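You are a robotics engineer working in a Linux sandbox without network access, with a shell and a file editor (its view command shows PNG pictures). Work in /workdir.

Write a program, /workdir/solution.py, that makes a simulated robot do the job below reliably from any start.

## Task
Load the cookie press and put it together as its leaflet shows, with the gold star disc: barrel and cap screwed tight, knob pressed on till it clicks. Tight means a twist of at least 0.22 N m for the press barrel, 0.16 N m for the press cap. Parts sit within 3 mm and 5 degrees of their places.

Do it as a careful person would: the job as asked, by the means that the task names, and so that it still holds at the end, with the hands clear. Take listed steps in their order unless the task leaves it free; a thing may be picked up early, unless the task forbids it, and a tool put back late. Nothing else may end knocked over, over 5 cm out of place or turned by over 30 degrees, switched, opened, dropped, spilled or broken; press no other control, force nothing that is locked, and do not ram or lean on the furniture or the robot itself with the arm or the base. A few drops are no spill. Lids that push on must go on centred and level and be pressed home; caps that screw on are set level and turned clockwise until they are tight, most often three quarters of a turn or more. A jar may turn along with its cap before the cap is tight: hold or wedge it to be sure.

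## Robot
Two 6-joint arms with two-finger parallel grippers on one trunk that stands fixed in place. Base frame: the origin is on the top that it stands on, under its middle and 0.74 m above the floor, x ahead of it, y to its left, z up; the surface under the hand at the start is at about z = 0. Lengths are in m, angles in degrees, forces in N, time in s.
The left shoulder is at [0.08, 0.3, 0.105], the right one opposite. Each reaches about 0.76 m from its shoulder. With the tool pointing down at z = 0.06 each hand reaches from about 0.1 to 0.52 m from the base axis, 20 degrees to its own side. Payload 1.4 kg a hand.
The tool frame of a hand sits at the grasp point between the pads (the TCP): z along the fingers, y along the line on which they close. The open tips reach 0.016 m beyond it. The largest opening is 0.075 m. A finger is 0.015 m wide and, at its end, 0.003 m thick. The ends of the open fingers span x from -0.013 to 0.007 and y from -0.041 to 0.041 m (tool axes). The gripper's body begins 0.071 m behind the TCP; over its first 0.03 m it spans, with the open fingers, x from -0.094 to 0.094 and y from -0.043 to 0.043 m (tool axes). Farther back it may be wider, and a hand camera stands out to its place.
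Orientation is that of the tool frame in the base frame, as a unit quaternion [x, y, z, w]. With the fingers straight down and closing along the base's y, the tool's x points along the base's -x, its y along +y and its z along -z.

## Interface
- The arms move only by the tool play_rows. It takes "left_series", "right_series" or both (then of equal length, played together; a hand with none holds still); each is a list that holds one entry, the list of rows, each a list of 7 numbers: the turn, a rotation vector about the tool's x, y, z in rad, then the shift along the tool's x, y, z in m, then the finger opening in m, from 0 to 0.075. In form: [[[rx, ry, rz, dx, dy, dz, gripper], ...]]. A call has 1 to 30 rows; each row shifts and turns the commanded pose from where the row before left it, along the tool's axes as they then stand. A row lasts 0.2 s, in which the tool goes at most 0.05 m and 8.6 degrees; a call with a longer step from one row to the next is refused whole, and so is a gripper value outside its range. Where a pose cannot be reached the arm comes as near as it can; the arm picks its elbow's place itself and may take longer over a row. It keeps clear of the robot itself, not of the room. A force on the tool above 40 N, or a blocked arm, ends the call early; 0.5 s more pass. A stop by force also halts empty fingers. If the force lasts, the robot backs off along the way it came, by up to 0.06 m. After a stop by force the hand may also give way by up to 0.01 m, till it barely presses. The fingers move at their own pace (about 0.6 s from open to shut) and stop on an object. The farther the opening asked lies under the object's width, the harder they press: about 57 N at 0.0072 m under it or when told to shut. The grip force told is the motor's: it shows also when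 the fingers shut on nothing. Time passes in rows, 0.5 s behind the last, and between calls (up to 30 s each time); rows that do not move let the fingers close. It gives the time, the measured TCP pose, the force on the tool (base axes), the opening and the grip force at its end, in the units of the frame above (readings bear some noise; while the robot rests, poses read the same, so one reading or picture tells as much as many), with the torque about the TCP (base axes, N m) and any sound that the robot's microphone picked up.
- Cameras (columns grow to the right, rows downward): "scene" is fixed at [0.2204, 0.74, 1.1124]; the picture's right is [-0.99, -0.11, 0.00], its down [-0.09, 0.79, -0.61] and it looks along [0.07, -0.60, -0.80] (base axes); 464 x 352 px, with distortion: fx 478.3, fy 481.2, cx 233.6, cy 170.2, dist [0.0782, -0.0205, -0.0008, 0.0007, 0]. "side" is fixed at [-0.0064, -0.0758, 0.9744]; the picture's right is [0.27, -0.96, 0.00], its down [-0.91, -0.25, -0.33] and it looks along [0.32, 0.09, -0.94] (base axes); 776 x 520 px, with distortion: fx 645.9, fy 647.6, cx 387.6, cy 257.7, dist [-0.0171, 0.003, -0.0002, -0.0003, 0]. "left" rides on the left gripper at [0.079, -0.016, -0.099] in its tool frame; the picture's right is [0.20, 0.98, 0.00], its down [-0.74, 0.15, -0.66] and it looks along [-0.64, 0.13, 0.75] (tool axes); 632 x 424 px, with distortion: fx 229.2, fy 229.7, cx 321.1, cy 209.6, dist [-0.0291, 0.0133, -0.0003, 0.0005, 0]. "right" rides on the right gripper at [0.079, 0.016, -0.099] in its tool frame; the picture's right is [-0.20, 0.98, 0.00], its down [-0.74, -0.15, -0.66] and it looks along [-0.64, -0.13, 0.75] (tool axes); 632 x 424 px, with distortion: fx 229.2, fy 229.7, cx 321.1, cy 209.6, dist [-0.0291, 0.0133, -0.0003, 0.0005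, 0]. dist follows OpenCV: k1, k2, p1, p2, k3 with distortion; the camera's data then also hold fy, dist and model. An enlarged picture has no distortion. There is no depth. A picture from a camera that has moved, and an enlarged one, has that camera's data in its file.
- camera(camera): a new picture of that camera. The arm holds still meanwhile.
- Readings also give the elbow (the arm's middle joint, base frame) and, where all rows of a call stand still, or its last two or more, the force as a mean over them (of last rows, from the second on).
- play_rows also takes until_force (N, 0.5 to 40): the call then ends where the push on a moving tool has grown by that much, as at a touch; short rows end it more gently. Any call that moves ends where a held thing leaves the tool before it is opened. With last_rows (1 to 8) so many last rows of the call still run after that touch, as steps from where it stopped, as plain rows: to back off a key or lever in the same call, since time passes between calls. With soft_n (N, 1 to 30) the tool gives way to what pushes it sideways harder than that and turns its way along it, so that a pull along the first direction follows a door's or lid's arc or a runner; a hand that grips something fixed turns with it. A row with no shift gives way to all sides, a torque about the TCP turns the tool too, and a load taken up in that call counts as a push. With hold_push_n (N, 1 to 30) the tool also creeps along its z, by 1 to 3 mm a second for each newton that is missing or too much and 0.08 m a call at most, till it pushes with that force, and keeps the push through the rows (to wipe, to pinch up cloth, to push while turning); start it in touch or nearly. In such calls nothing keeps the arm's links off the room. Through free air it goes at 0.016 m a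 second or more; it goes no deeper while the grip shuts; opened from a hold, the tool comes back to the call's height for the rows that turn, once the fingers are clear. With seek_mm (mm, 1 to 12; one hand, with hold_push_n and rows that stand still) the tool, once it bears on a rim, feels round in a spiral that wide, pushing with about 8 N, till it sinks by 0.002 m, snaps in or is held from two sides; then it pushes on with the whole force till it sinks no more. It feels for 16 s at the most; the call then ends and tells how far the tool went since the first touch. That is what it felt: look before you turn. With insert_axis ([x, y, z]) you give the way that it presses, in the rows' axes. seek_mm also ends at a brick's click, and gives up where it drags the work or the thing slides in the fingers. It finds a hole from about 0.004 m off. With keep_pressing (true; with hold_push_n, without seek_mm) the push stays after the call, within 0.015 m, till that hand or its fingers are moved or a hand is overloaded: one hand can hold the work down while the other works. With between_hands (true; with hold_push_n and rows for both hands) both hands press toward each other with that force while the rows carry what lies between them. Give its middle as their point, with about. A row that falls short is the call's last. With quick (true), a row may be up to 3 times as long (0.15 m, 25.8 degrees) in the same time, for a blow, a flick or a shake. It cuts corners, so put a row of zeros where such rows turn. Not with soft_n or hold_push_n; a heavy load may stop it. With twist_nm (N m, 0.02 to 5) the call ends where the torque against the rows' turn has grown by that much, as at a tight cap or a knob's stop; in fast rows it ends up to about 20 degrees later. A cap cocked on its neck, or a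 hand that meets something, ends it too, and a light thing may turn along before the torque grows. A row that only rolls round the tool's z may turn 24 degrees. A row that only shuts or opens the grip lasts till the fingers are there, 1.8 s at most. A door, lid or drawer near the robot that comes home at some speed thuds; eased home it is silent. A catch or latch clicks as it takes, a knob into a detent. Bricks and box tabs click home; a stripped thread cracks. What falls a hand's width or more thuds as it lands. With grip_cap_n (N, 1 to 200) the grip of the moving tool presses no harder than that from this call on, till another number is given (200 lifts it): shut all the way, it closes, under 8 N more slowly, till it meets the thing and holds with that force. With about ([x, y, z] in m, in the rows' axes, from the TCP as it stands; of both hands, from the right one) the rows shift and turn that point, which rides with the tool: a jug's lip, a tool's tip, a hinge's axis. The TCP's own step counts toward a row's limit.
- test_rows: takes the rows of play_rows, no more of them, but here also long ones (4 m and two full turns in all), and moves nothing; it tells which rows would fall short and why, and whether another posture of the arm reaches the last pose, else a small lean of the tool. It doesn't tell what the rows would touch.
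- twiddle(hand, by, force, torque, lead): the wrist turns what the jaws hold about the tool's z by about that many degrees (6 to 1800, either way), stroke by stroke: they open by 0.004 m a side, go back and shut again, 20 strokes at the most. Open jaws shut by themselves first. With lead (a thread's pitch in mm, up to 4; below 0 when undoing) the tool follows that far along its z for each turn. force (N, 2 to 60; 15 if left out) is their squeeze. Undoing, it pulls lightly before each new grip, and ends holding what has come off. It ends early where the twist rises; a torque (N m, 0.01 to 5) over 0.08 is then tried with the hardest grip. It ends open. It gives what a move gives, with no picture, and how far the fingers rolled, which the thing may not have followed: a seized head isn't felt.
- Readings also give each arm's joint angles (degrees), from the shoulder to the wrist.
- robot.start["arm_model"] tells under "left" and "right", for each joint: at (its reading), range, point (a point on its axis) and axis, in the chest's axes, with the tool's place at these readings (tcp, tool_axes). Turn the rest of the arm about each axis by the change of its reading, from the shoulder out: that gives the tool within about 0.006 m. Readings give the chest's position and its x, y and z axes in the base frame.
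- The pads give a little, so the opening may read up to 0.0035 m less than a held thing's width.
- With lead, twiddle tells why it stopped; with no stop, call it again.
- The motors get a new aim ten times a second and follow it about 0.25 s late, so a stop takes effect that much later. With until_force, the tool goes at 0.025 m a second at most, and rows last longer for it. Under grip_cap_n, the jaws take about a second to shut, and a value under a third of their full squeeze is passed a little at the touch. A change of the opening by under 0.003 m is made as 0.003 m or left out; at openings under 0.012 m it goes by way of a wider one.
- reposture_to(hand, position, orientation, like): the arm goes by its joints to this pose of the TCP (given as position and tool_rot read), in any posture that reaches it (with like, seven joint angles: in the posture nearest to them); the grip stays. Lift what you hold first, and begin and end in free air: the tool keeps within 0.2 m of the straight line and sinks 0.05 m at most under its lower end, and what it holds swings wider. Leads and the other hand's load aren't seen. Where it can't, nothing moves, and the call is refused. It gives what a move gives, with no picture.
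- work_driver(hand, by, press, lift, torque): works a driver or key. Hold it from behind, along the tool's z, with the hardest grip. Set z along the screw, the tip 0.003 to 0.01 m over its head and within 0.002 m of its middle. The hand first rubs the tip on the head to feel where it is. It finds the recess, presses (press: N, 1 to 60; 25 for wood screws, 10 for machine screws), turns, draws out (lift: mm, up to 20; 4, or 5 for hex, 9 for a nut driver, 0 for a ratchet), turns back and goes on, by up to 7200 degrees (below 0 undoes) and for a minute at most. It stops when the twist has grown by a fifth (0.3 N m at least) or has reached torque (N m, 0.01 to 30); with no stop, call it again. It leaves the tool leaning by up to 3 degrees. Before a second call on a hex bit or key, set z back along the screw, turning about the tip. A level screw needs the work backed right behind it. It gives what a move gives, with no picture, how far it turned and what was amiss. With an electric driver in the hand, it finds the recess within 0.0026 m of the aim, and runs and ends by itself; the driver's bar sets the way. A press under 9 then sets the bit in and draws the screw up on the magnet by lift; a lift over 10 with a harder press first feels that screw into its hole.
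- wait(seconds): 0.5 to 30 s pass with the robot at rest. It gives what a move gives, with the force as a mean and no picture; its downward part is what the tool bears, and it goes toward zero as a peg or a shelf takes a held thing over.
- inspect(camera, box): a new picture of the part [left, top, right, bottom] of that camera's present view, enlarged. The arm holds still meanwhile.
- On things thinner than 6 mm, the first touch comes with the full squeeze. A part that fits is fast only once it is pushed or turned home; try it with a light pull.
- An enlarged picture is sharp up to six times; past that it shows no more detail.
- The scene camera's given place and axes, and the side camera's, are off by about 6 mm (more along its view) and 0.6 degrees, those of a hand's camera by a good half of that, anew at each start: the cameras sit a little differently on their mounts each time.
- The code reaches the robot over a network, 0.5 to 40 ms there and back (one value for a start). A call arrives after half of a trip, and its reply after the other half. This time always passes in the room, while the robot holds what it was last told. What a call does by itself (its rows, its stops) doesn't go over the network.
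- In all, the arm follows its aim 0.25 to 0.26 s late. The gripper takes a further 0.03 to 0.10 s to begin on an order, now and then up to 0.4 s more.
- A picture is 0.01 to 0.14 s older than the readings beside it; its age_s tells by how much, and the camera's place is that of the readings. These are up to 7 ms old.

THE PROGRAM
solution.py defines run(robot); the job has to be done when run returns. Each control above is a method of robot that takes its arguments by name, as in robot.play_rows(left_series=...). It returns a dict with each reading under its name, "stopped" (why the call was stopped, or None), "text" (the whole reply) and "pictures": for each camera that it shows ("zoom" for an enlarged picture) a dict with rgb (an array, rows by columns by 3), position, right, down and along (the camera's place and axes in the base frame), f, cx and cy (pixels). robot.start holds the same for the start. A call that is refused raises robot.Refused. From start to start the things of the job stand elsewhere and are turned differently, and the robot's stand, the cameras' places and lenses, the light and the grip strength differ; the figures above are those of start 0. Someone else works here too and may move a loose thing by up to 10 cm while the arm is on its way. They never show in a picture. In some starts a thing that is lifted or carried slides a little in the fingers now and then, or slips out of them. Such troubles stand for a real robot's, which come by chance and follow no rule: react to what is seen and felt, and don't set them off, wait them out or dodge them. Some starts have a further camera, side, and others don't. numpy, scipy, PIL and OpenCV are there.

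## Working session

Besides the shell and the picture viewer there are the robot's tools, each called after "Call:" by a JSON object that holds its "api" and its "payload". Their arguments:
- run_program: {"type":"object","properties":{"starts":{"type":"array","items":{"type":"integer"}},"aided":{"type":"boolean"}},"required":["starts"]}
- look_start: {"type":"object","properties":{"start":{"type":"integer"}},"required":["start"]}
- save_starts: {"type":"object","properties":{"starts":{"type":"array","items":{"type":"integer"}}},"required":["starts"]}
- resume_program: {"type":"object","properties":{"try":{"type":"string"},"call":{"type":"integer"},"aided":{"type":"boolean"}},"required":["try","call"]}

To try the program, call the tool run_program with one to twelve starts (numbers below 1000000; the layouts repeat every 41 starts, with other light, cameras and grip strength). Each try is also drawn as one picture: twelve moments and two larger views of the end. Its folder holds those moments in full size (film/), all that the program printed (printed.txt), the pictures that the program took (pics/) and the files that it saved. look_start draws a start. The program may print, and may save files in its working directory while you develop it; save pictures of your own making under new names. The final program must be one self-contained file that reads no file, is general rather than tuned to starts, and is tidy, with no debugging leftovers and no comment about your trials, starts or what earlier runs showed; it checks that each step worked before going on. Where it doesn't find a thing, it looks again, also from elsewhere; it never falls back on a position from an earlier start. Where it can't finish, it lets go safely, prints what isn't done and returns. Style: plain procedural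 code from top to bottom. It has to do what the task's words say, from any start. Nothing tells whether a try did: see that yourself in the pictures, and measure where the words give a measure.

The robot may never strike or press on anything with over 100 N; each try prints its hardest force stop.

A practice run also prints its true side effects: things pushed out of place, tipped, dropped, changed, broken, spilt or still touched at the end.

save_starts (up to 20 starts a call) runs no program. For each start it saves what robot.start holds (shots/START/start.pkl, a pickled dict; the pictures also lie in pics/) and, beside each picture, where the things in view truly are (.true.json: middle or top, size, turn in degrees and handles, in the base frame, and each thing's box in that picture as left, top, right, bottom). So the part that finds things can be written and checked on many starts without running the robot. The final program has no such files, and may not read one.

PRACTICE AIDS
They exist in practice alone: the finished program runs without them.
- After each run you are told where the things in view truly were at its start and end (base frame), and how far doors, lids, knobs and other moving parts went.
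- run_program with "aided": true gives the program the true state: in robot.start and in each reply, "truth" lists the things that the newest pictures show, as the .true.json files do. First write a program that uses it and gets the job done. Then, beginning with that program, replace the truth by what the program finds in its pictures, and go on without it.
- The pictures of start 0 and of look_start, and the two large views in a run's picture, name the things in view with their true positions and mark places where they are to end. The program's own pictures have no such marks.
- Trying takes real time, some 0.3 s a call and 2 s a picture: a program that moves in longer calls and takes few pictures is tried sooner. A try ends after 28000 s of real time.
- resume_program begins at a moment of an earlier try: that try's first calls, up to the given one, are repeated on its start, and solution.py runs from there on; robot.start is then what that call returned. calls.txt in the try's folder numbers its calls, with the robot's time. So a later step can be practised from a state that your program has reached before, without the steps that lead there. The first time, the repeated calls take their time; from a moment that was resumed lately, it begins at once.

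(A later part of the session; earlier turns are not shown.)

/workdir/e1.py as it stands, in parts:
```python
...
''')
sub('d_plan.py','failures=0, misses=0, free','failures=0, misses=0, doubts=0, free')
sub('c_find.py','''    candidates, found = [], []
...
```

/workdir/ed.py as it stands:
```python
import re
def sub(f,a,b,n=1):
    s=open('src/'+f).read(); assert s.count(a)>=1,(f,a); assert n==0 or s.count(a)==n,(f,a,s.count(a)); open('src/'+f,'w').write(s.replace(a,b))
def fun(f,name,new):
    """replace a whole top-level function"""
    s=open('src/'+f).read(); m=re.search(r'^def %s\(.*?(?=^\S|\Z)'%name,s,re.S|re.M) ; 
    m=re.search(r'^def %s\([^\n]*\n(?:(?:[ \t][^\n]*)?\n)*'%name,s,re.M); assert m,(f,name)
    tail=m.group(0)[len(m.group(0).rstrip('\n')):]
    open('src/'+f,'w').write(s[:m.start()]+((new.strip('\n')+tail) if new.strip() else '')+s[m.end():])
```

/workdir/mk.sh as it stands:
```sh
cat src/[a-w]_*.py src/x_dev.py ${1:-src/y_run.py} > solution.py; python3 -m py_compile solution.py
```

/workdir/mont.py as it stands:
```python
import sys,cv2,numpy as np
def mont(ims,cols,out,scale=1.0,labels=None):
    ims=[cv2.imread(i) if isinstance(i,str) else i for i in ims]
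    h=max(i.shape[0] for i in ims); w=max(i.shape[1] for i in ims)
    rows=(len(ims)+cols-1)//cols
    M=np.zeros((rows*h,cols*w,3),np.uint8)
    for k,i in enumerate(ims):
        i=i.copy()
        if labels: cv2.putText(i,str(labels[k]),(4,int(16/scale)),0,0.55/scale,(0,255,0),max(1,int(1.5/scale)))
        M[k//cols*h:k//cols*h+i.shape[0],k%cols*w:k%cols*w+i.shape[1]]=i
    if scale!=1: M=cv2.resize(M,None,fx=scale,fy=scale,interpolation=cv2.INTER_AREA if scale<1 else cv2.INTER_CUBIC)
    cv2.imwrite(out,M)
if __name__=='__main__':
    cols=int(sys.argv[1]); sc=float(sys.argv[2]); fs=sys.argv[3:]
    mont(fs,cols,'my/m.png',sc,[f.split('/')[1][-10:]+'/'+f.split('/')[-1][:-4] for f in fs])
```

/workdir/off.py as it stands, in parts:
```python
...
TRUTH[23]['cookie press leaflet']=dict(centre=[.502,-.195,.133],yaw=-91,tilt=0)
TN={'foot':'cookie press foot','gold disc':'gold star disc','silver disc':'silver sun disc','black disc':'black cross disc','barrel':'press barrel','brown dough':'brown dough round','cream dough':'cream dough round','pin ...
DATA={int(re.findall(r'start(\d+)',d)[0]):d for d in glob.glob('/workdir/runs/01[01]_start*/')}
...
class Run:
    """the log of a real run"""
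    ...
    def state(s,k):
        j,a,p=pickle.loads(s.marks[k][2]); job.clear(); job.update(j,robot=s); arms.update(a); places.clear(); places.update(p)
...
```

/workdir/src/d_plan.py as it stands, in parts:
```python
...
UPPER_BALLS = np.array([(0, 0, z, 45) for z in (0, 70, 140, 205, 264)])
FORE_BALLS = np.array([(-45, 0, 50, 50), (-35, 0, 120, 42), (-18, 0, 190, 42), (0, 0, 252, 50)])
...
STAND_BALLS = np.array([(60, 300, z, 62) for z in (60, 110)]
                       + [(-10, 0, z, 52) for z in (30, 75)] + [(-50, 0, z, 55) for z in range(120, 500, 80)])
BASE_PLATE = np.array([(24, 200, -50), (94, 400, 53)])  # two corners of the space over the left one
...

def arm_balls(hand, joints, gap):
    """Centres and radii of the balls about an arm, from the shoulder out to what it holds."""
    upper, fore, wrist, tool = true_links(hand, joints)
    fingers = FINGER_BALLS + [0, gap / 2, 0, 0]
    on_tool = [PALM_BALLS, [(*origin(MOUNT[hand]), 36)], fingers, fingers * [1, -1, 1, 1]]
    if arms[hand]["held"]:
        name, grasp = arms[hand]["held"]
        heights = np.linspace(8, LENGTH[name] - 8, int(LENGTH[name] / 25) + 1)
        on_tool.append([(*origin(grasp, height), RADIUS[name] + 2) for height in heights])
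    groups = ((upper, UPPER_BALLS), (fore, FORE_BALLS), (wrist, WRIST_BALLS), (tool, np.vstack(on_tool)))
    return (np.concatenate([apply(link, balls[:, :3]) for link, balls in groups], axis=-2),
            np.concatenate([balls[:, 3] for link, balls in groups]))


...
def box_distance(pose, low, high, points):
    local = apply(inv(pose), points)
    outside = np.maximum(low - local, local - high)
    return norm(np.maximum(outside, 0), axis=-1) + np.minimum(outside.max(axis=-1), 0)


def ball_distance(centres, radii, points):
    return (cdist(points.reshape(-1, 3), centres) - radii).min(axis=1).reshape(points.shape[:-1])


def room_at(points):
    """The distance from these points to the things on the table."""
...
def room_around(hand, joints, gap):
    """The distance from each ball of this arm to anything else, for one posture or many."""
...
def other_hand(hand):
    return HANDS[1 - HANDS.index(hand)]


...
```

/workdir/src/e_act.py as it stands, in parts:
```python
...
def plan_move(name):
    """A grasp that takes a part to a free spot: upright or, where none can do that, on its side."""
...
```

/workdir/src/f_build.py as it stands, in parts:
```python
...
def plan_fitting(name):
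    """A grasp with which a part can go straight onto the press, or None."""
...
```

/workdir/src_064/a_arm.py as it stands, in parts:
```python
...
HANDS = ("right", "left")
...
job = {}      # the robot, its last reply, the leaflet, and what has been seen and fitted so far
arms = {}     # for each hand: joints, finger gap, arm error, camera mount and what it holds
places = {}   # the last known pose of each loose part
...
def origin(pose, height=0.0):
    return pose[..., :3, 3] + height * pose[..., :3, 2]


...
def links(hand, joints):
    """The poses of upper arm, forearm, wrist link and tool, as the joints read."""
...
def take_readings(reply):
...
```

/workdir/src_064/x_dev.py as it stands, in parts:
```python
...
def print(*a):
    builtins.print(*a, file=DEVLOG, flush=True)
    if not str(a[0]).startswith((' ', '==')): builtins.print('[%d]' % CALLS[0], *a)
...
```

```bash
cd /workdir; cat > t60.py <<'EOF'
from off import *
R=Run('064_start52'); print([(m[0],m[1]) for m in R.marks])
k=[m[1] for m in R.marks].index('cream dough'); R.state(k)
print({n:origin(p).round() for n,p in places.items()})
names=['up']*5+['fore']*4+['wrist']*3+['palm']*13+['cam']+['fing']*28
for c,kk,kw,r in R.plays:
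    if c in (444,445,446,458,459,460,464,465):
        take_readings(r); h='right'; q=arms[h]['joints']
        room=room_around(h,q,arms[h]['gap']); cen,rad=arm_balls(h,q,arms[h]['gap'])
        o=np.argsort(room)[:4]; print(c,q.round(1),origin(links(h,q)[3]).round(), arms[h]['gap'])
        outer=cen[5:]; mirrored = outer * [1, 0, 1] + abs(outer) * Y
        b1=ball_distance(STAND_BALLS[:, :3], STAND_BALLS[:, 3], mirrored); b2=box_distance(np.eye(4), *BASE_PLATE, mirrored) - 9
        body=np.minimum(b1,b2)+np.maximum(rad[5:]-22,0)-rad[5:]
        for i in np.argsort(body)[:4]: print('   ',names[i+5],i+5,cen[i+5].round(),rad[i+5],'body %.1f'%body[i],'b1 %.0f b2 %.0f'%(b1[i],b2[i]))
EOF
python3 t60.py; grep -l "meet the robot" runs/0[3-6]*/dev.txt
```

```text
[(121, 'surveyed'), (168, 'gold disc'), (350, 'barrel'), (396, 'brown dough'), (434, 'cream dough'), (497, 'pink dough'), (562, 'plunger'), (710, 'cap'), (754, 'collar'), (889, 'knob'), (891, 'end')]
{'cap': array([ 267., -218.,   11.]), 'foot': array([262., -53.,  -1.]), 'collar': array([ 352., -261.,    9.]), 'pink dough': array([139., 192.,   0.]), 'knob': array([ 139., -220.,    1.]), 'plunger': array([ 211., -316.,    7.]), 'black disc': array([385., 131.,  18.]), 'silver disc': array([224., 129.,  17.]), 'gold disc': array([262., -53.,  19.]), 'barrel': array([262., -53.,  23.]), 'brown dough': array([262., -53.,  23.]), 'cream dough': array([262., -53.,  47.])}
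445 [ 77.6  38.7  72.5  43.9 -25.9 -46.2] [126. 205.  50.] 56.9
    fing 32 [103. 179.  62.] 6.5 body 8.9 b1 66 b2 15
    fing 29 [108. 176.  43.] 4.0 body 14.5 b1 72 b2 19
    fing 27 [109. 177.  29.] 2.5 body 15.8 b1 74 b2 18
    fing 31 [110. 171.  56.] 6.5 body 17.9 b1 77 b2 24
446 [ 77.6  38.7  72.5  43.9 -25.9 -46.2] [126. 205.  50.] 56.9
    fing 32 [103. 179.  62.] 6.5 body 8.9 b1 66 b2 15
    fing 29 [108. 176.  43.] 4.0 body 14.5 b1 72 b2 19
    fing 27 [109. 177.  29.] 2.5 body 15.8 b1 74 b2 18
    fing 31 [110. 171.  56.] 6.5 body 17.9 b1 77 b2 24
458 [ 77.5  38.5  72.7  43.4 -25.7 -46.3] [128. 206.  51.] 56.9
    fing 32 [105. 181.  63.] 6.5 body 8.8 b1 66 b2 15
    fing 29 [109. 178.  43.] 4.0 body 14.3 b1 71 b2 18
    fing 27 [110. 178.  30.] 2.5 body 15.6 b1 73 b2 18
    fing 31 [112. 172.  56.] 6.5 body 17.7 b1 76 b2 24
459 [ 77.5  38.5  72.7  43.4 -25.7 -46.3] [128. 206.  51.] 56.9
    fing 32 [105. 181.  63.] 6.5 body 8.8 b1 66 b2 15
    fing 29 [109. 178.  43.] 4.0 body 14.3 b1 71 b2 18
    fing 27 [110. 178.  30.] 2.5 body 15.6 b1 73 b2 18
    fing 31 [112. 172.  56.] 6.5 body 17.7 b1 76 b2 24
460 [ 77.5  38.5  72.7  43.4 -25.7 -46.3] [128. 206.  51.] 56.9
    fing 32 [105. 181.  63.] 6.5 body 8.8 b1 66 b2 15
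    fing 29 [109. 178.  43.] 4.0 body 14.3 b1 71 b2 18
    fing 27 [110. 178.  30.] 2.5 body 15.6 b1 73 b2 18
    fing 31 [112. 172.  56.] 6.5 body 17.7 b1 76 b2 24
464 [ 77.5  38.7  72.7  43.3 -25.4 -46. ] [128. 206.  49.] 56.9
    fing 32 [105. 181.  61.] 6.5 body 8.0 b1 65 b2 15
    fing 29 [110. 178.  41.] 4.0 body 14.3 b1 71 b2 18
    fing 27 [111. 178.  28.] 2.5 body 15.7 b1 74 b2 18
    fing 31 [112. 172.  54.] 6.5 body 17.5 b1 76 b2 24
465 [ 77.5  38.8  72.6  43.4 -25.3 -46. ] [129. 206.  49.] 39.800000000000004
    fing 32 [112. 186.  61.] 6.5 body 8.3 b1 63 b2 15
    fing 29 [117. 183.  41.] 4.0 body 15.3 b1 69 b2 19
    fing 35 [105. 184.  83.] 11.0 body 16.1 b1 64 b2 27
    fing 27 [118. 184.  28.] 2.5 body 17.1 b1 72 b2 20
runs/037_start11/dev.txt
runs/037_start23/dev.txt
runs/038_start3/dev.txt
runs/040_start16/dev.txt
runs/041_start11/dev.txt
runs/041_start57/dev.txt
runs/064_start52/dev.txt
```

```bash
cd /workdir; cat > t61.py <<'EOF'
from off import *
names=['up']*5+['fore']*4+['wrist']*3+['palm']*13+['cam']+['fing']*28+['held']*6
real_true=true_links
def body_of(h,q,gap,read):
    global true_links
    true_links=links if read else real_true
    cen,rad=arm_balls(h,q,gap); true_links=real_true
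    outer=cen[5:]; mirrored = outer * [1, 0, 1] + abs(outer) * Y
    b1=ball_distance(STAND_BALLS[:, :3], STAND_BALLS[:, 3], mirrored); b2=box_distance(np.eye(4), *BASE_PLATE, mirrored) - 9
    body=np.minimum(b1,b2)+np.maximum(rad[5:]-22,0)-rad[5:]
    i=body.argmin(); return body[i],names[i+5],cen[i+5].round()
for d in sorted(glob.glob('runs/04[0-4]_*')+glob.glob('runs/056_*')+glob.glob('runs/064_*')):
    d=d.split('/')[1]
    try: R=Run(d); R.state(0)
    except Exception as e: continue
    lowest=(99,)
    for c,kk,kw,r in R.plays:
        if kk!='play_rows' or c<R.marks[0][0]: continue
        h='right' if 'right_series' in kw else 'left'
        if abs(r[h+'_position'][0])>0.22 and 'body' not in r['text']: continue
        take_readings(r); q=arms[h]['joints']; arms[h]['held']=None
        a,b=body_of(h,q,arms[h]['gap'],0),body_of(h,q,arms[h]['gap'],1)
        if "robot's body" in r['text']: print(d,c,h,'REFUSED true %.1f %s read %.1f %s'%(a[0],a[1],b[0],b[1]),b[2],re.findall(r'short by (\S+)',r['text']))
        elif b[0]<lowest[0]: lowest=(b[0],a[0],b[1],c,b[2])
    if lowest[0]<15: print(d,'lowest ok',lowest)
EOF
python3 t61.py
```

```text
040_start16 771 right REFUSED true 3.9 fing read 3.9 fing [ 109. -360.   54.] ['0.004']
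040_start16 781 right REFUSED true 3.3 fing read 3.3 fing [ 110. -361.   56.] ['0.003']
040_start16 791 right REFUSED true 3.4 fing read 3.4 fing [ 110. -362.   55.] ['0.004']
040_start16 802 right REFUSED true 4.6 fing read 4.6 fing [ 110. -361.   54.] ['0.005']
040_start16 812 right REFUSED true 4.1 fing read 4.1 fing [ 110. -360.   52.] ['0.004']
040_start16 823 right REFUSED true 4.2 fing read 4.2 fing [ 110. -360.   53.] ['0.004']
040_start16 lowest ok (np.float64(-0.6684205285288058), np.float64(-0.6684205285288058), 'fing', 792, array([ 106., -363.,   55.]))
040_start23 lowest ok (np.float64(12.305559046655652), np.float64(12.305559046655652), 'fing', 886, array([ 124., -366.,   66.]))
040_start3 lowest ok (np.float64(14.290472806426138), np.float64(14.290472806426138), 'palm', 748, array([ 60., -54.,  71.]))
040_start7 lowest ok (np.float64(3.6782115788457332), np.float64(3.6782115788457332), 'palm', 757, array([ 115., -249.,  156.]))
041_start11 450 right REFUSED true 7.1 fing read 7.1 fing [104. 181.  59.] ['0.004']
041_start11 451 right REFUSED true 7.1 fing read 7.1 fing [104. 181.  59.] ['0.004']
041_start11 452 right REFUSED true 7.1 fing read 7.1 fing [104. 181.  59.] ['0.004']
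041_start11 453 right REFUSED true 7.1 fing read 7.1 fing [104. 181.  59.] ['0.005']
041_start11 454 right REFUSED true 7.1 fing read 7.1 fing [104. 181.  59.] ['0.004']
041_start11 455 right REFUSED true 7.1 fing read 7.1 fing [104. 181.  59.] ['0.005']
041_start11 lowest ok (np.float64(6.891641874744106), np.float64(6.891641874744106), 'fing', 456, array([112., 188.,  57.]))
041_start45 lowest ok (np.float64(13.015846468313846), np.float64(13.015846468313846), 'cam', 206, array([  81., -156.,   53.]))
041_start57 764 right REFUSED true 3.5 fing read 3.5 fing [ 109. -361.   35.] ['0.003']
041_start57 lowest ok (np.float64(3.4021489143418506), np.float64(3.4021489143418506), 'fing', 767, array([ 109., -361.,   35.]))
041_start6 lowest ok (np.float64(0.7124011403731032), np.float64(0.7124011403731032), 'fing', 174, array([  73., -177.,   63.]))
041_start64 lowest ok (np.float64(11.64633533374234), np.float64(11.64633533374234), 'fing', 740, array([ 122., -365.,   67.]))
042_start10 lowest ok (np.float64(-0.22446340647408647), np.float64(-0.22446340647408647), 'fing', 179, array([ 119., -258.,   65.]))
042_start9 lowest ok (np.float64(1.5232408803607598), np.float64(1.5232408803607598), 'fing', 175, array([ 110., -239.,  109.]))
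043_start18 lowest ok (np.float64(9.060306560733338), np.float64(9.060306560733338), 'palm', 189, array([72., -2., 86.]))
056_start46 lowest ok (np.float64(14.022596567904728), np.float64(14.022596567904728), 'fing', 851, array([60., 39., 82.]))
064_start52 445 right REFUSED true 8.9 fing read 8.9 fing [103. 179.  62.] ['0.004']
064_start52 459 right REFUSED true 8.8 fing read 8.8 fing [105. 181.  63.] ['0.005']
064_start52 460 right REFUSED true 8.8 fing read 8.8 fing [105. 181.  63.] ['0.005']
064_start52 461 right REFUSED true 8.8 fing read 8.8 fing [105. 181.  63.] ['0.005']
064_start52 462 right REFUSED true 8.0 fing read 8.0 fing [105. 181.  61.] ['0.004']
064_start52 463 right REFUSED true 8.0 fing read 8.0 fing [105. 181.  61.] ['0.004']
064_start52 464 right REFUSED true 8.0 fing read 8.0 fing [105. 181.  61.] ['0.004']
064_start52 lowest ok (np.float64(8.015480840884209), np.float64(8.015480840884209), 'cam', 764, array([  76., -214.,  140.]))
064_start59 lowest ok (np.float64(7.45123676645855), np.float64(7.45123676645855), 'palm', 174, array([70.,  3., 89.]))
```

```bash
cd /workdir; sed -i 's/    global true_links/    import off/; s/    true_links=links if read else real_true/    off.true_links=links if read else real_true/; s/; true_links=real_true/; off.true_links=real_true/' t61.py; python3 t61.py | sed 's/np.float64//g' | cut -c1-170
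```

```text
040_start16 771 right REFUSED true 3.9 fing read -0.4 fing [ 105. -364.   54.] ['0.004']
040_start16 781 right REFUSED true 3.3 fing read -0.8 fing [ 106. -366.   56.] ['0.003']
040_start16 791 right REFUSED true 3.4 fing read -0.8 fing [ 106. -367.   55.] ['0.004']
040_start16 802 right REFUSED true 4.6 fing read 0.4 fing [ 106. -366.   54.] ['0.005']
040_start16 812 right REFUSED true 4.1 fing read -0.2 fing [ 105. -364.   52.] ['0.004']
040_start16 823 right REFUSED true 4.2 fing read -0.1 fing [ 105. -364.   53.] ['0.004']
040_start16 lowest ok ((-4.793470235154619), (-0.6684205285288058), 'fing', 792, array([ 102., -367.,   55.]))
040_start23 lowest ok ((7.920327081374531), (12.305559046655652), 'fing', 886, array([ 120., -371.,   64.]))
040_start7 lowest ok ((3.6760678211198297), (3.728069968701732), 'fing', 755, array([ 136., -293.,   65.]))
041_start11 450 right REFUSED true 7.1 fing read -6.9 fing [ 98. 195.  52.] ['0.004']
041_start11 451 right REFUSED true 7.1 fing read -6.9 fing [ 98. 195.  52.] ['0.004']
041_start11 452 right REFUSED true 7.1 fing read -6.9 fing [ 98. 195.  52.] ['0.004']
041_start11 453 right REFUSED true 7.1 fing read -6.9 fing [ 98. 195.  52.] ['0.005']
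041_start11 454 right REFUSED true 7.1 fing read -6.8 fing [ 98. 195.  52.] ['0.004']
041_start11 455 right REFUSED true 7.1 fing read -6.8 fing [ 98. 195.  52.] ['0.005']
041_start11 lowest ok ((-6.912329977285901), (7.131914918536342), 'fing', 449, array([ 98., 195.,  52.]))
041_start45 lowest ok ((-2.053523193411138), (13.015846468313846), 'cam', 206, array([  89., -171.,   52.]))
041_start57 764 right REFUSED true 3.5 fing read 0.3 fing [ 106. -364.   35.] ['0.003']
041_start57 lowest ok ((0.20396095452986174), (3.4021489143418506), 'fing', 767, array([ 106., -364.,   35.]))
041_start6 lowest ok ((-5.604943916607354), (1.728574453766626), 'fore', 167, array([ 15., -11., 333.]))
041_start64 lowest ok ((7.544971306358562), (11.64633533374234), 'fing', 740, array([ 119., -369.,   66.]))
042_start10 lowest ok ((-3.455399174333465), (-0.22446340647408647), 'fing', 179, array([ 116., -261.,   74.]))
042_start9 lowest ok ((3.419982384840594), (3.4349005750505484), 'cam', 179, array([  41., -170.,   70.]))
043_start18 lowest ok ((11.16190938844349), (9.13784899334847), 'palm', 188, array([71., 22., 90.]))
056_start46 lowest ok ((8.064021692066902), (14.022596567904728), 'fing', 851, array([55., 36., 84.]))
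064_start52 445 right REFUSED true 8.9 fing read -6.8 fing [ 96. 196.  41.] ['0.004']
064_start52 459 right REFUSED true 8.8 fing read -7.0 fing [ 97. 195.  55.] ['0.005']
064_start52 460 right REFUSED true 8.8 fing read -7.0 fing [ 97. 195.  55.] ['0.005']
064_start52 461 right REFUSED true 8.8 fing read -7.0 fing [ 97. 195.  55.] ['0.005']
064_start52 462 right REFUSED true 8.0 fing read -7.5 fing [ 97. 196.  53.] ['0.004']
064_start52 463 right REFUSED true 8.0 fing read -7.6 fing [ 97. 196.  54.] ['0.004']
064_start52 464 right REFUSED true 8.0 fing read -7.5 fing [ 97. 195.  53.] ['0.004']
064_start52 lowest ok ((-6.9774101919959675), (8.848950776428374), 'fing', 458, array([ 97., 195.,  55.]))
064_start59 lowest ok ((9.251027627441132), (7.45123676645855), 'palm', 174, array([71., -3., 92.]))
064_start60 lowest ok ((12.271623496284846), (18.947395059548867), 'fing', 791, array([ 122., -238.,  128.]))
```

```bash
cd /workdir; grep -n "arm_balls" src/*.py; cat > e2.py <<'EOF'
from ed import *
sub('d_plan.py','''def arm_balls(hand, joints, gap):
    """Centres and radii of the balls about an arm, from the shoulder out to what it holds."""
    upper, fore, wrist, tool = true_links(hand, joints)
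''','''def arm_balls(hand, link_poses, gap):
    """Centres and radii of the balls about an arm, from the shoulder out to what it holds."""
    upper, fore, wrist, tool = link_poses
''')
fun('d_plan.py','room_around','''
def to_the_left(points):
    return points * [1, 0, 1] + abs(points) * Y


def room_around(hand, joints, gap):
    """The distance from each ball of this arm to anything else, for one posture or many.
    The robot refuses to come near its base plates as it reads its pose, so that counts too."""
    centres, radii = arm_balls(hand, true_links(hand, joints), gap)
    as_read = arm_balls(hand, links(hand, joints), gap)[0]
    room = np.minimum(centres[..., 2], room_at(centres))
    upper, fore = len(UPPER_BALLS), len(UPPER_BALLS) + len(FORE_BALLS)
    outer, other = centres[..., upper:, :], other_hand(hand)
    other_arm = arm_balls(other, true_links(other, arms[other]["post"]), arms[other]["gap"])
    plates = box_distance(np.eye(4), *BASE_PLATE, to_the_left(np.array([outer, as_read[..., upper:, :]])))
    body = ball_distance(STAND_BALLS[:, :3], STAND_BALLS[:, 3], to_the_left(outer))
    body = np.minimum(body, plates.min(axis=0) - 9)
    body += np.maximum(radii[upper:] - 22, 0)  # the body's own outline has room to spare for these
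    room[..., upper:] = np.minimum.reduce([room[..., upper:], body, ball_distance(*other_arm, outer)])
    own = norm(centres[..., fore:, None, :] - centres[..., None, :upper - 1, :], axis=-1) - radii[:upper - 1]
    room[..., fore:] = np.minimum(room[..., fore:], own.min(axis=-1))
    return room - radii
''')
EOF
python3 e2.py; sh mk.sh; cat > t62.py <<'EOF'
from off import *
import off
for d,tag,name in (('064_start52','cream dough','pink dough'),('041_start11','cream dough','pink dough'),('041_start57','collar','knob'),('040_start16','collar','knob'),('041_start45','gold disc','barrel'),('042_start10','gold disc','barrel'),('041_start6','gold disc','barrel'),('041_start64','collar','knob')):
    R=Run(d); R.state([m[1] for m in R.marks].index(tag)); job.update(misses=0,doubts=0,failures=0); job.setdefault('free',HANDS)
    print(d,name,origin(places[name]).round(), [l.strip() for l in open(R.d+'dev.txt') if l.startswith('  plan '+name)][:3]); t=time.time()
    if name=='knob' or plan_fitting(name) is None: plan_move(name)
    print('   t %.1f'%(time.time()-t))
EOF
python3 t62.py
```

```text
src/d_plan.py:23:def arm_balls(hand, joints, gap):
src/d_plan.py:74:    centres, radii = arm_balls(hand, joints, gap)
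src/d_plan.py:78:    outer, other_arm = centres[..., upper:, :], arm_balls(other, arms[other]["post"], arms[other]["gap"])
064_start52 pink dough [139. 192.   0.] ["plan pink dough ('right', [77.0, 39.0, 73.0, 43.0, -26.0, -46.0], 31, 22) 3.3 0", "plan pink dough ('right', [78.0, 39.0, 73.0, 43.0, -25.0, -46.0], 31, 22) 3.8 0"]
  plan pink dough ('right', [76.0, 47.0, 59.0, 60.0, -31.0, -69.0], 31, 22) 4.4 0
   t 0.2
041_start11 pink dough [138. 192.   1.] ["plan pink dough ('right', [77.0, 39.0, 74.0, 42.0, -25.0, -45.0], 31, 20) 3.4 0"]
  plan pink dough ('right', [76.0, 47.0, 59.0, 59.0, -31.0, -68.0], 31, 22) 4.3 0
   t 0.2
041_start57 knob [ 132. -356.   11.] ['plan knob None inf 0', 'plan knob None inf 0', 'plan knob None inf 0']
  plan knob None inf 0
  plan knob None inf 0
  plan knob ('right', [-19.0, -6.0, 139.0, 70.0, 2.0, -37.0], -21, 20) 1.1 1
   t 1.7
040_start16 knob [ 134. -356.   10.] ['plan knob None inf', 'plan knob None inf', 'plan knob None inf']
  plan knob None inf 0
  plan knob None inf 0
  plan knob ('right', [-29.0, -12.0, 140.0, 68.0, -3.0, -39.0], -10, 20) -0.1 1
   t 2.8
041_start45 barrel [ 333. -234.   37.] ["plan barrel ('right', [34.0, -18.0, 143.0, 41.0, 28.0, 15.0], -66, 80) 2.8 0", "plan barrel ('right', [61.0, -27.0, 151.0, 34.0, 36.0, 43.0], -52, 92) 0.5 0", "plan barrel ('right', [-19.0, -6.0, 119.0, 41.0, -13.0, -23.0], 31, 92) 3.0 0"]
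  plan barrel ('right', [34.0, -18.0, 143.0, 41.0, 28.0, 15.0], -66, 80) 2.8 0
   t 0.2
042_start10 barrel [ 191. -350.   25.] ['plan barrel None inf 0', 'plan barrel None inf 0', "plan barrel ('left', [-77.0, 37.0, 92.0, -2.0, 9.0, -24.0], -45, 92) 2.6 1"]
  plan barrel None inf 0
  plan barrel None inf 0
  plan barrel ('left', [-77.0, 37.0, 92.0, -2.0, 9.0, -24.0], -45, 92) 2.6 1
   t 0.6
041_start6 barrel [199. -21.  28.] ["plan barrel ('left', [-96.0, 41.0, 76.0, 68.0, -25.0, 41.0], 68, 92) -0.1 0", "plan barrel ('left', [-74.0, 8.0, 104.0, 35.0, 7.0, 11.0], 31, 92) 2.9 0"]
  plan barrel ('right', [94.0, -30.0, 154.0, 24.0, 36.0, 44.0], -45, 92) 0.3 0
   t 0.2
041_start64 knob [ 159. -344.   12.] ['plan knob None inf 0', "plan knob ('right', [-49.0, -21.0, 143.0, 63.0, -7.0, 26.0], -10, 20) 0.1 0", "plan knob ('right', [6.0, -6.0, 134.0, 25.0, -22.0, -41.0], 31, 20) 4.5 0"]
  plan knob ('right', [-49.0, -21.0, 143.0, 63.0, -7.0, 26.0], -10, 20) 0.2 0
   t 1.2
```

Call:
{"api": "run_program", "payload": {"starts": [63,104,107,109,98,93]}}

```text
start 63: the program ran to its end; ended at 957 s after 914 calls; force stops 0; side effects: none; picture: runs/065_start63/film.png
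truly, at the start (base frame, m): cookie press foot middle [0.315, -0.059, 0.017], turned 109.0 degrees; gold star disc middle [0.367, 0.079, 0.02], turned -89.0 degrees; brown dough round middle [0.455, 0.222, 0.017], turned 108.0 degrees; cream dough round middle [0.389, 0.166, 0.022], turned -16.0 degrees; pink dough round middle [0.261, 0.229, 0.012], turned 14.0 degrees; press plunger middle [0.493, -0.356, 0.052], turned 115.0 degrees; orange stop collar middle [0.34, -0.317, 0.017], turned -5.0 degrees; press barrel middle [0.274, -0.317, 0.034], turned 86.0 degrees; press cap middle [0.379, -0.252, 0.018], turned -91.0 degrees; plunger knob middle [0.287, -0.23, 0.025], turned 133.0 degrees; press parts board middle [0.383, -0.287, 0.005], turned -91.0 degrees; dough board middle [0.366, 0.119, 0.009], turned -89.0 degrees; black cross disc middle [0.449, 0.08, 0.02], turned -89.0 degrees; silver sun disc middle [0.285, 0.078, 0.02], turned -89.0 degrees; cookie press leaflet middle [0.624, -0.078, 0.133], turned -89.0 degrees
truly, at the end (base frame, m): cookie press foot middle [0.327, -0.048, 0.017], turned 76.0 degrees; gold star disc middle [0.328, -0.047, 0.022], turned -137.0 degrees; brown dough round middle [0.328, -0.048, 0.036], turned 4.0 degrees; cream dough round middle [0.327, -0.048, 0.06], turned -36.0 degrees; pink dough round middle [0.328, -0.048, 0.084], turned -31.0 degrees; press plunger middle [0.326, -0.048, 0.137], turned 176.0 degrees; orange stop collar middle [0.327, -0.048, 0.142], turned 41.0 degrees; press barrel middle [0.327, -0.048, 0.076], turned -32.0 degrees; press cap middle [0.327, -0.048, 0.127], turned 115.0 degrees; plunger knob middle [0.326, -0.048, 0.183], turned 133.0 degrees; press parts board middle [0.383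, -0.287, 0.005], turned -91.0 degrees; dough board middle [0.366, 0.119, 0.009], turned -89.0 degrees; silver sun disc middle [0.285, 0.078, 0.02], turned -89.0 degrees; black cross disc middle [0.449, 0.08, 0.02], turned -89.0 degrees
[914] the cookie press is loaded and put together

start 104: the program ran to its end; ended at 1115 s after 994 calls; force stops 0; side effects: none; picture: runs/065_start104/film.png
truly, at the start (base frame, m): cookie press foot middle [0.315, -0.059, 0.017], turned 109.0 degrees; gold star disc middle [0.367, 0.079, 0.02], turned -89.0 degrees; brown dough round middle [0.455, 0.222, 0.017], turned 108.0 degrees; cream dough round middle [0.389, 0.166, 0.022], turned -16.0 degrees; pink dough round middle [0.261, 0.229, 0.012], turned 14.0 degrees; press plunger middle [0.493, -0.356, 0.052], turned 115.0 degrees; orange stop collar middle [0.34, -0.317, 0.017], turned -5.0 degrees; press barrel middle [0.274, -0.317, 0.034], turned 86.0 degrees; press cap middle [0.379, -0.252, 0.018], turned -91.0 degrees; plunger knob middle [0.287, -0.23, 0.025], turned 133.0 degrees; press parts board middle [0.383, -0.287, 0.005], turned -91.0 degrees; dough board middle [0.366, 0.119, 0.009], turned -89.0 degrees; black cross disc middle [0.449, 0.08, 0.02], turned -89.0 degrees; silver sun disc middle [0.285, 0.078, 0.02], turned -89.0 degrees; cookie press leaflet middle [0.624, -0.078, 0.133], turned -89.0 degrees
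truly, at the end (base frame, m): cookie press foot middle [0.228, -0.282, 0.039], turned 48.0 degrees; gold star disc middle [0.224, -0.278, 0.037], turned -128.0 degrees; brown dough round middle [0.209, -0.265, 0.036], turned 53.0 degrees; cream dough round middle [0.191, -0.248, 0.033], turned 176.0 degrees; pink dough round middle [0.174, -0.231, 0.031], turned 47.0 degrees; press plunger middle [0.134, -0.194, 0.025], turned -137.0 degrees; orange stop collar middle [0.117, -0.178, 0.022], turned -91.0 degrees; press barrel middle [0.184, -0.241, 0.033], turned -126.0 degrees; press cap middle [0.148, -0.207, 0.028], turned 29.0 degrees; plunger knob middle [0.1, -0.164, 0.02], turned -141.0 degrees; press parts board middle [0.395, -0.305, 0.005], turned -83.0 degrees; dough board middle [0.366, 0.119, 0.009], turned -89.0 degrees; silver sun disc middle [0.285, 0.078, 0.02], turned -89.0 degrees; black cross disc middle [0.449, 0.08, 0.02], turned -89.0 degrees
[869] trouble: the knob did not click
[874] trouble: the right hand did not get there: it met something
[890] trouble: the right arm finds no way
[903] trouble: the right arm finds no way
[916] trouble: the right arm finds no way
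[928] trouble: the right arm finds no way
[970] trouble: the left hand did not get there: it met something
[983] trouble: the left arm finds no way
[994] not done: knob

start 107: the program ran to its end; ended at 995 s after 967 calls; force stops 0; side effects: none; picture: runs/065_start107/film.png
truly, at the start (base frame, m): cookie press foot middle [0.394, -0.061, 0.017], turned -75.0 degrees; gold star disc middle [0.355, 0.08, 0.02], turned -90.0 degrees; brown dough round middle [0.235, 0.22, 0.017], turned 41.0 degrees; cream dough round middle [0.355, 0.16, 0.022], turned -90.0 degrees; pink dough round middle [0.492, 0.212, 0.017], turned 7.0 degrees; press plunger middle [0.511, -0.378, 0.042], turned 68.0 degrees; orange stop collar middle [0.309, -0.313, 0.017], turned 151.0 degrees; press barrel middle [0.417, -0.344, 0.035], turned -89.0 degrees; press cap middle [0.312, -0.231, 0.018], turned -145.0 degrees; plunger knob middle [0.279, -0.047, 0.015], turned 178.0 degrees; press parts board middle [0.355, -0.28, 0.005], turned -90.0 degrees; dough board middle [0.355, 0.12, 0.009], turned -90.0 degrees; black cross disc middle [0.437, 0.08, 0.02], turned -90.0 degrees; silver sun disc middle [0.273, 0.08, 0.02], turned -90.0 degrees; cookie press leaflet middle [0.621, -0.09, 0.133], turned -92.0 degrees
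truly, at the end (base frame, m): cookie press foot middle [0.403, -0.055, 0.017], turned -136.0 degrees; gold star disc middle [0.403, -0.054, 0.022], turned -166.0 degrees; brown dough round middle [0.403, -0.055, 0.036], turned -93.0 degrees; cream dough round middle [0.404, -0.054, 0.06], turned -156.0 degrees; pink dough round middle [0.404, -0.056, 0.084], turned -76.0 degrees; press plunger middle [0.403, -0.056, 0.137], turned 88.0 degrees; orange stop collar middle [0.403, -0.055, 0.142], turned -121.0 degrees; press barrel middle [0.403, -0.055, 0.076], turned -63.0 degrees; press cap middle [0.403, -0.055, 0.127], turned -14.0 degrees; plunger knob middle [0.402, -0.056, 0.183], turned -167.0 degrees; press parts board middle [0.355, -0.28, 0.005], turned -90.0 degrees; dough board middle [0.355, 0.12, 0.009], turned -90.0 degrees; silver sun disc middle [0.273, 0.08, 0.02], turned -90.0 degrees; black cross disc middle [0.437, 0.08, 0.02], turned -90.0 degrees
[967] the cookie press is loaded and put together

start 109: the program ran to its end; ended at 869 s after 825 calls; force stops 0; side effects: none; picture: runs/065_start109/film.png
truly, at the start (base frame, m): cookie press foot middle [0.342, -0.05, 0.017], turned -55.0 degrees; gold star disc middle [0.292, 0.121, 0.02], turned -91.0 degrees; brown dough round middle [0.233, 0.262, 0.017], turned 171.0 degrees; cream dough round middle [0.331, 0.205, 0.022], turned 27.0 degrees; pink dough round middle [0.304, 0.288, 0.012], turned -84.0 degrees; press plunger middle [0.454, -0.296, 0.042], turned -106.0 degrees; orange stop collar middle [0.3, -0.28, 0.017], turned -90.0 degrees; press barrel middle [0.215, -0.097, 0.029], turned 96.0 degrees; press cap middle [0.349, -0.194, 0.018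], turned -135.0 degrees; plunger knob middle [0.207, -0.339, 0.015], turned 43.0 degrees; press parts board middle [0.305, -0.23, 0.005], turned -90.0 degrees; black cross disc middle [0.374, 0.12, 0.02], turned -91.0 degrees; dough board middle [0.293, 0.161, 0.009], turned -91.0 degrees; silver sun disc middle [0.21, 0.122, 0.02], turned -91.0 degrees; cookie press leaflet middle [0.559, -0.006, 0.133], turned -87.0 degrees
truly, at the end (base frame, m): cookie press foot middle [0.341, -0.037, 0.017], turned -94.0 degrees; gold star disc middle [0.34, -0.037, 0.022], turned -154.0 degrees; brown dough round middle [0.342, -0.037, 0.036], turned 38.0 degrees; cream dough round middle [0.341, -0.036, 0.06], turned 15.0 degrees; pink dough round middle [0.341, -0.036, 0.084], turned -99.0 degrees; press plunger middle [0.341, -0.037, 0.137], turned -73.0 degrees; orange stop collar middle [0.341, -0.037, 0.142], turned -8.0 degrees; press barrel middle [0.341, -0.037, 0.076], turned -150.0 degrees; press cap middle [0.341, -0.037, 0.127], turned 47.0 degrees; plunger knob middle [0.341, -0.037, 0.183], turned -163.0 degrees; press parts board middle [0.305, -0.23, 0.005], turned -90.0 degrees; dough board middle [0.293, 0.161, 0.009], turned -91.0 degrees; silver sun disc middle [0.21, 0.122, 0.02], turned -91.0 degrees; black cross disc middle [0.374, 0.12, 0.02], turned -91.0 degrees
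[825] the cookie press is loaded and put together

start 98: the program ran to its end; ended at 1013 s after 913 calls; force stops 0; side effects: none; picture: runs/065_start98/film.png
truly, at the start (base frame, m): cookie press foot middle [0.221, -0.041, 0.017], turned -68.0 degrees; gold star disc middle [0.255, 0.08, 0.02], turned -90.0 degrees; brown dough round middle [0.339, 0.177, 0.022], turned 160.0 degrees; cream dough round middle [0.255, 0.16, 0.022], turned -90.0 degrees; pink dough round middle [0.294, -0.147, 0.012], turned -125.0 degrees; press plunger middle [0.404, -0.293, 0.045], turned 29.0 degrees; orange stop collar middle [0.25, -0.33, 0.017], turned -90.0 degrees; press barrel middle [0.403, -0.204, 0.026], turned 4.0 degrees; press cap middle [0.25, -0.245, 0.018], turned -90.0 degrees; plunger knob middle [0.134, -0.357, 0.025], turned -111.0 degrees; press parts board middle [0.255, -0.28, 0.005], turned -90.0 degrees; black cross disc middle [0.337, 0.08, 0.02], turned -90.0 degrees; cookie press leaflet middle [0.527, -0.08, 0.133], turned -90.0 degrees; dough board middle [0.255, 0.12, 0.009], turned -90.0 degrees; silver sun disc middle [0.173, 0.08, 0.02], turned -90.0 degrees
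truly, at the end (base frame, m): cookie press foot middle [0.19, -0.043, 0.017], turned 33.0 degrees; gold star disc middle [0.19, -0.043, 0.022], turned 12.0 degrees; brown dough round middle [0.19, -0.044, 0.036], turned 69.0 degrees; cream dough round middle [0.191, -0.043, 0.06], turned -128.0 degrees; pink dough round middle [0.19, -0.043, 0.084], turned -157.0 degrees; press plunger middle [0.19, -0.043, 0.137], turned 46.0 degrees; orange stop collar middle [0.19, -0.044, 0.142], turned 32.0 degrees; press barrel middle [0.19, -0.043, 0.076], turned 145.0 degrees; press cap middle [0.19, -0.043, 0.127], turned 15.0 degrees; plunger knob middle [0.19, -0.043, 0.183], turned -45.0 degrees; press parts board middle [0.255, -0.28, 0.005], turned -90.0 degrees; dough board middle [0.255, 0.12, 0.009], turned -90.0 degrees; black cross disc middle [0.337, 0.08, 0.02], turned -90.0 degrees; silver sun disc middle [0.173, 0.08, 0.02], turned -90.0 degrees; cookie press leaflet middle [0.528, -0.08, 0.133], turned -90.0 degrees
[913] the cookie press is loaded and put together

start 93: the program ran to its end; ended at 984 s after 893 calls; force stops 0; side effects: none; picture: runs/065_start93/film.png
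truly, at the start (base frame, m): cookie press foot middle [0.278, -0.062, 0.017], turned 28.0 degrees; gold star disc middle [0.305, 0.13, 0.02], turned -90.0 degrees; brown dough round middle [0.462, 0.271, 0.012], turned -10.0 degrees; cream dough round middle [0.305, 0.21, 0.022], turned -90.0 degrees; pink dough round middle [0.139, 0.192, 0.012], turned -177.0 degrees; press plunger middle [0.208, -0.312, 0.052], turned -20.0 degrees; orange stop collar middle [0.354, -0.262, 0.017], turned -82.0 degrees; press barrel middle [0.284, -0.349, 0.03], turned -53.0 degrees; press cap middle [0.267, -0.218, 0.018], turned 9.0 degrees; plunger knob middle [0.139, -0.22, 0.015], turned -2.0 degrees; press parts board middle [0.305, -0.23, 0.005], turned -90.0 degrees; dough board middle [0.305, 0.17, 0.009], turned -90.0 degrees; black cross disc middle [0.387, 0.13, 0.02], turned -90.0 degrees; silver sun disc middle [0.223, 0.13, 0.02], turned -90.0 degrees; cookie press leaflet middle [0.578, -0.054, 0.133], turned -90.0 degrees
truly, at the end (base frame, m): cookie press foot middle [0.27, -0.054, 0.017], turned -65.0 degrees; gold star disc middle [0.271, -0.055, 0.022], turned 150.0 degrees; brown dough round middle [0.271, -0.054, 0.036], turned -112.0 degrees; cream dough round middle [0.271, -0.054, 0.06], turned 171.0 degrees; pink dough round middle [0.271, -0.054, 0.084], turned 32.0 degrees; press plunger middle [0.27, -0.054, 0.137], turned 23.0 degrees; orange stop collar middle [0.27, -0.054, 0.142], turned -47.0 degrees; press barrel middle [0.27, -0.054, 0.076], turned -22.0 degrees; press cap middle [0.27, -0.054, 0.127], turned 137.0 degrees; plunger knob middle [0.27, -0.054, 0.183], turned 151.0 degrees; press parts board middle [0.305, -0.23,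 0.005], turned -90.0 degrees; dough board middle [0.305, 0.17, 0.009], turned -90.0 degrees; silver sun disc middle [0.223, 0.13, 0.02], turned -90.0 degrees; black cross disc middle [0.387, 0.13, 0.02], turned -90.0 degrees
[893] the cookie press is loaded and put together
```

```bash
cd /workdir; sed -n '/== call .* collar/,$p' runs/065_start104/dev.txt | cut -c1-260 | head -90
```

```text
== call 771 collar cpu 83
  plan knob ('right', [8.0, -17.0, 140.0, 40.0, -26.0, -58.0], 31, 20) 4.3 0
  press cap 0.64 [315.62 -44.59  -0.54] [0.54 0.37]
  press cap 0.65 [316.4  -44.04  -0.79] [0.24 0.22]
  press cap 0.62 [318.1  -44.51   0.28] [ 0.2  -0.32]
  press cap 0.61 [317.4  -44.68   0.15] [ 0.14 -0.15]
  plan knob ('right', [2.0, -19.0, 143.0, 37.0, -34.0, -62.0], 38, 20) 4.2 0
  see knob 0.74 [ 0.52 -0.25 -2.1 ] 3.5
  see knob 0.73 [-0.08  0.65 -0.11] 0.2
  held knob 0.75 [10.62 -0.22 23.79] [-0.62  0.   -0.78] was [11.   -0.04 22.83] gap 36.7
  held knob 0.72 [11.17 -0.06 22.53] [-0.61  0.   -0.79] was [10.62 -0.22 23.79] gap 36.7
  press cap 0.67 [316.78 -45.42  -0.41] [-0.05  0.72]
  aim 212.0 [ -0.77   5.17 -12.76] 0.95
  press cap 0.72 [316.64 -44.01  -0.33] [-0.05  0.47]
  aim 212.0 [-1.09  0.87  0.73] 0.39
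  press cap 0.71 [316.73 -44.11  -0.32] [-0.08  0.51]
  aim 201.0 [ -1.26   0.12 -10.35] 0.44
  press cap 0.71 [318.14 -45.29  -0.75] [-0.12  0.43]
  aim 201.0 [ 2.56 -1.21 -2.5 ] 0.32
  press cap 0.73 [318.06 -44.58  -0.56] [-0.1   0.31]
  aim 201.0 [-0.02 -0.11  0.54] 0.18
  [857] None | heard: snap
  lower 18.0 [ -0.37   0.26 -10.63] [ 0.5   0.61 -1.82  0.04 -0.04 -0.05] 0.0
trouble: the knob did not click
  held knob 0.74 [11.59 -0.36 20.88] [-0.64  0.03 -0.77] was [11.47  0.03 21.91] gap 36.7
trouble: the right hand did not get there: it met something
trouble: the right arm finds no way
  held knob 0.37 [12.07 -1.52 16.56] [-0.48  0.09 -0.88] was [11.59 -0.36 20.88] gap 36.7
  held knob 0.72 [16.63 -1.44 10.73] [-0.99  0.08 -0.1 ] was [11.59 -0.36 20.88] gap 36.7
trouble: the right arm finds no way
  held knob 0.76 [16.43 -1.72  8.61] [-1.    0.09  0.01] was [16.63 -1.44 10.73] gap 36.7
trouble: the right arm finds no way
  held knob 0.76 [15.97 -1.86  5.46] [-0.98  0.1   0.17] was [16.43 -1.72  8.61] gap 36.7
trouble: the right arm finds no way
  held knob 0.49 [14.28 -1.21 -0.55] [-0.89  0.06  0.46] was [15.97 -1.86  5.46] gap 36.7
  held knob 0.5 [13.47 -1.33  0.4 ] [-0.89  0.06  0.45] was [15.97 -1.86  5.46] gap 36.7
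  held knob 0.5 [13.47 -1.33  0.4 ] [-0.89  0.06  0.45] was [15.97 -1.86  5.46] gap 36.7
  held knob 0.77 [15.8  -1.66  5.23] [-0.98  0.09  0.2 ] was [13.47 -1.33  0.4 ] gap 36.7
  lower 12.0 [-0.18  1.56 -5.25] [ 0.77 -1.08 -3.35 -0.01  0.    0.08] 0.0
  stood knob 0.73 [ 162.21 -132.61   23.21] [-0.17  0.98 -0.12]
  plan knob ('left', [-67.0, 12.0, 125.0, 1.0, 21.0, 2.0], -52, 24) 4.2 0
  see knob 0.83 [-1.93 -0.44  0.69] 0.2
  see knob 0.85 [-0.28 -0.35  0.57] 0.4
trouble: the left hand did not get there: it met something
  held knob 0.91 [-16.69   0.46  22.08] [ 0.77 -0.01 -0.64] was [-16.92  -0.74  22.31] gap 37.0
trouble: the left arm finds no way
  lower 159.6 [-3.5  -0.64 -2.26] [ 0.72 -0.71 -1.26 -0.01  0.13 -0.08] -147.7
  [987] None | heard: thud
not done: knob
== call 994 end cpu 95
```

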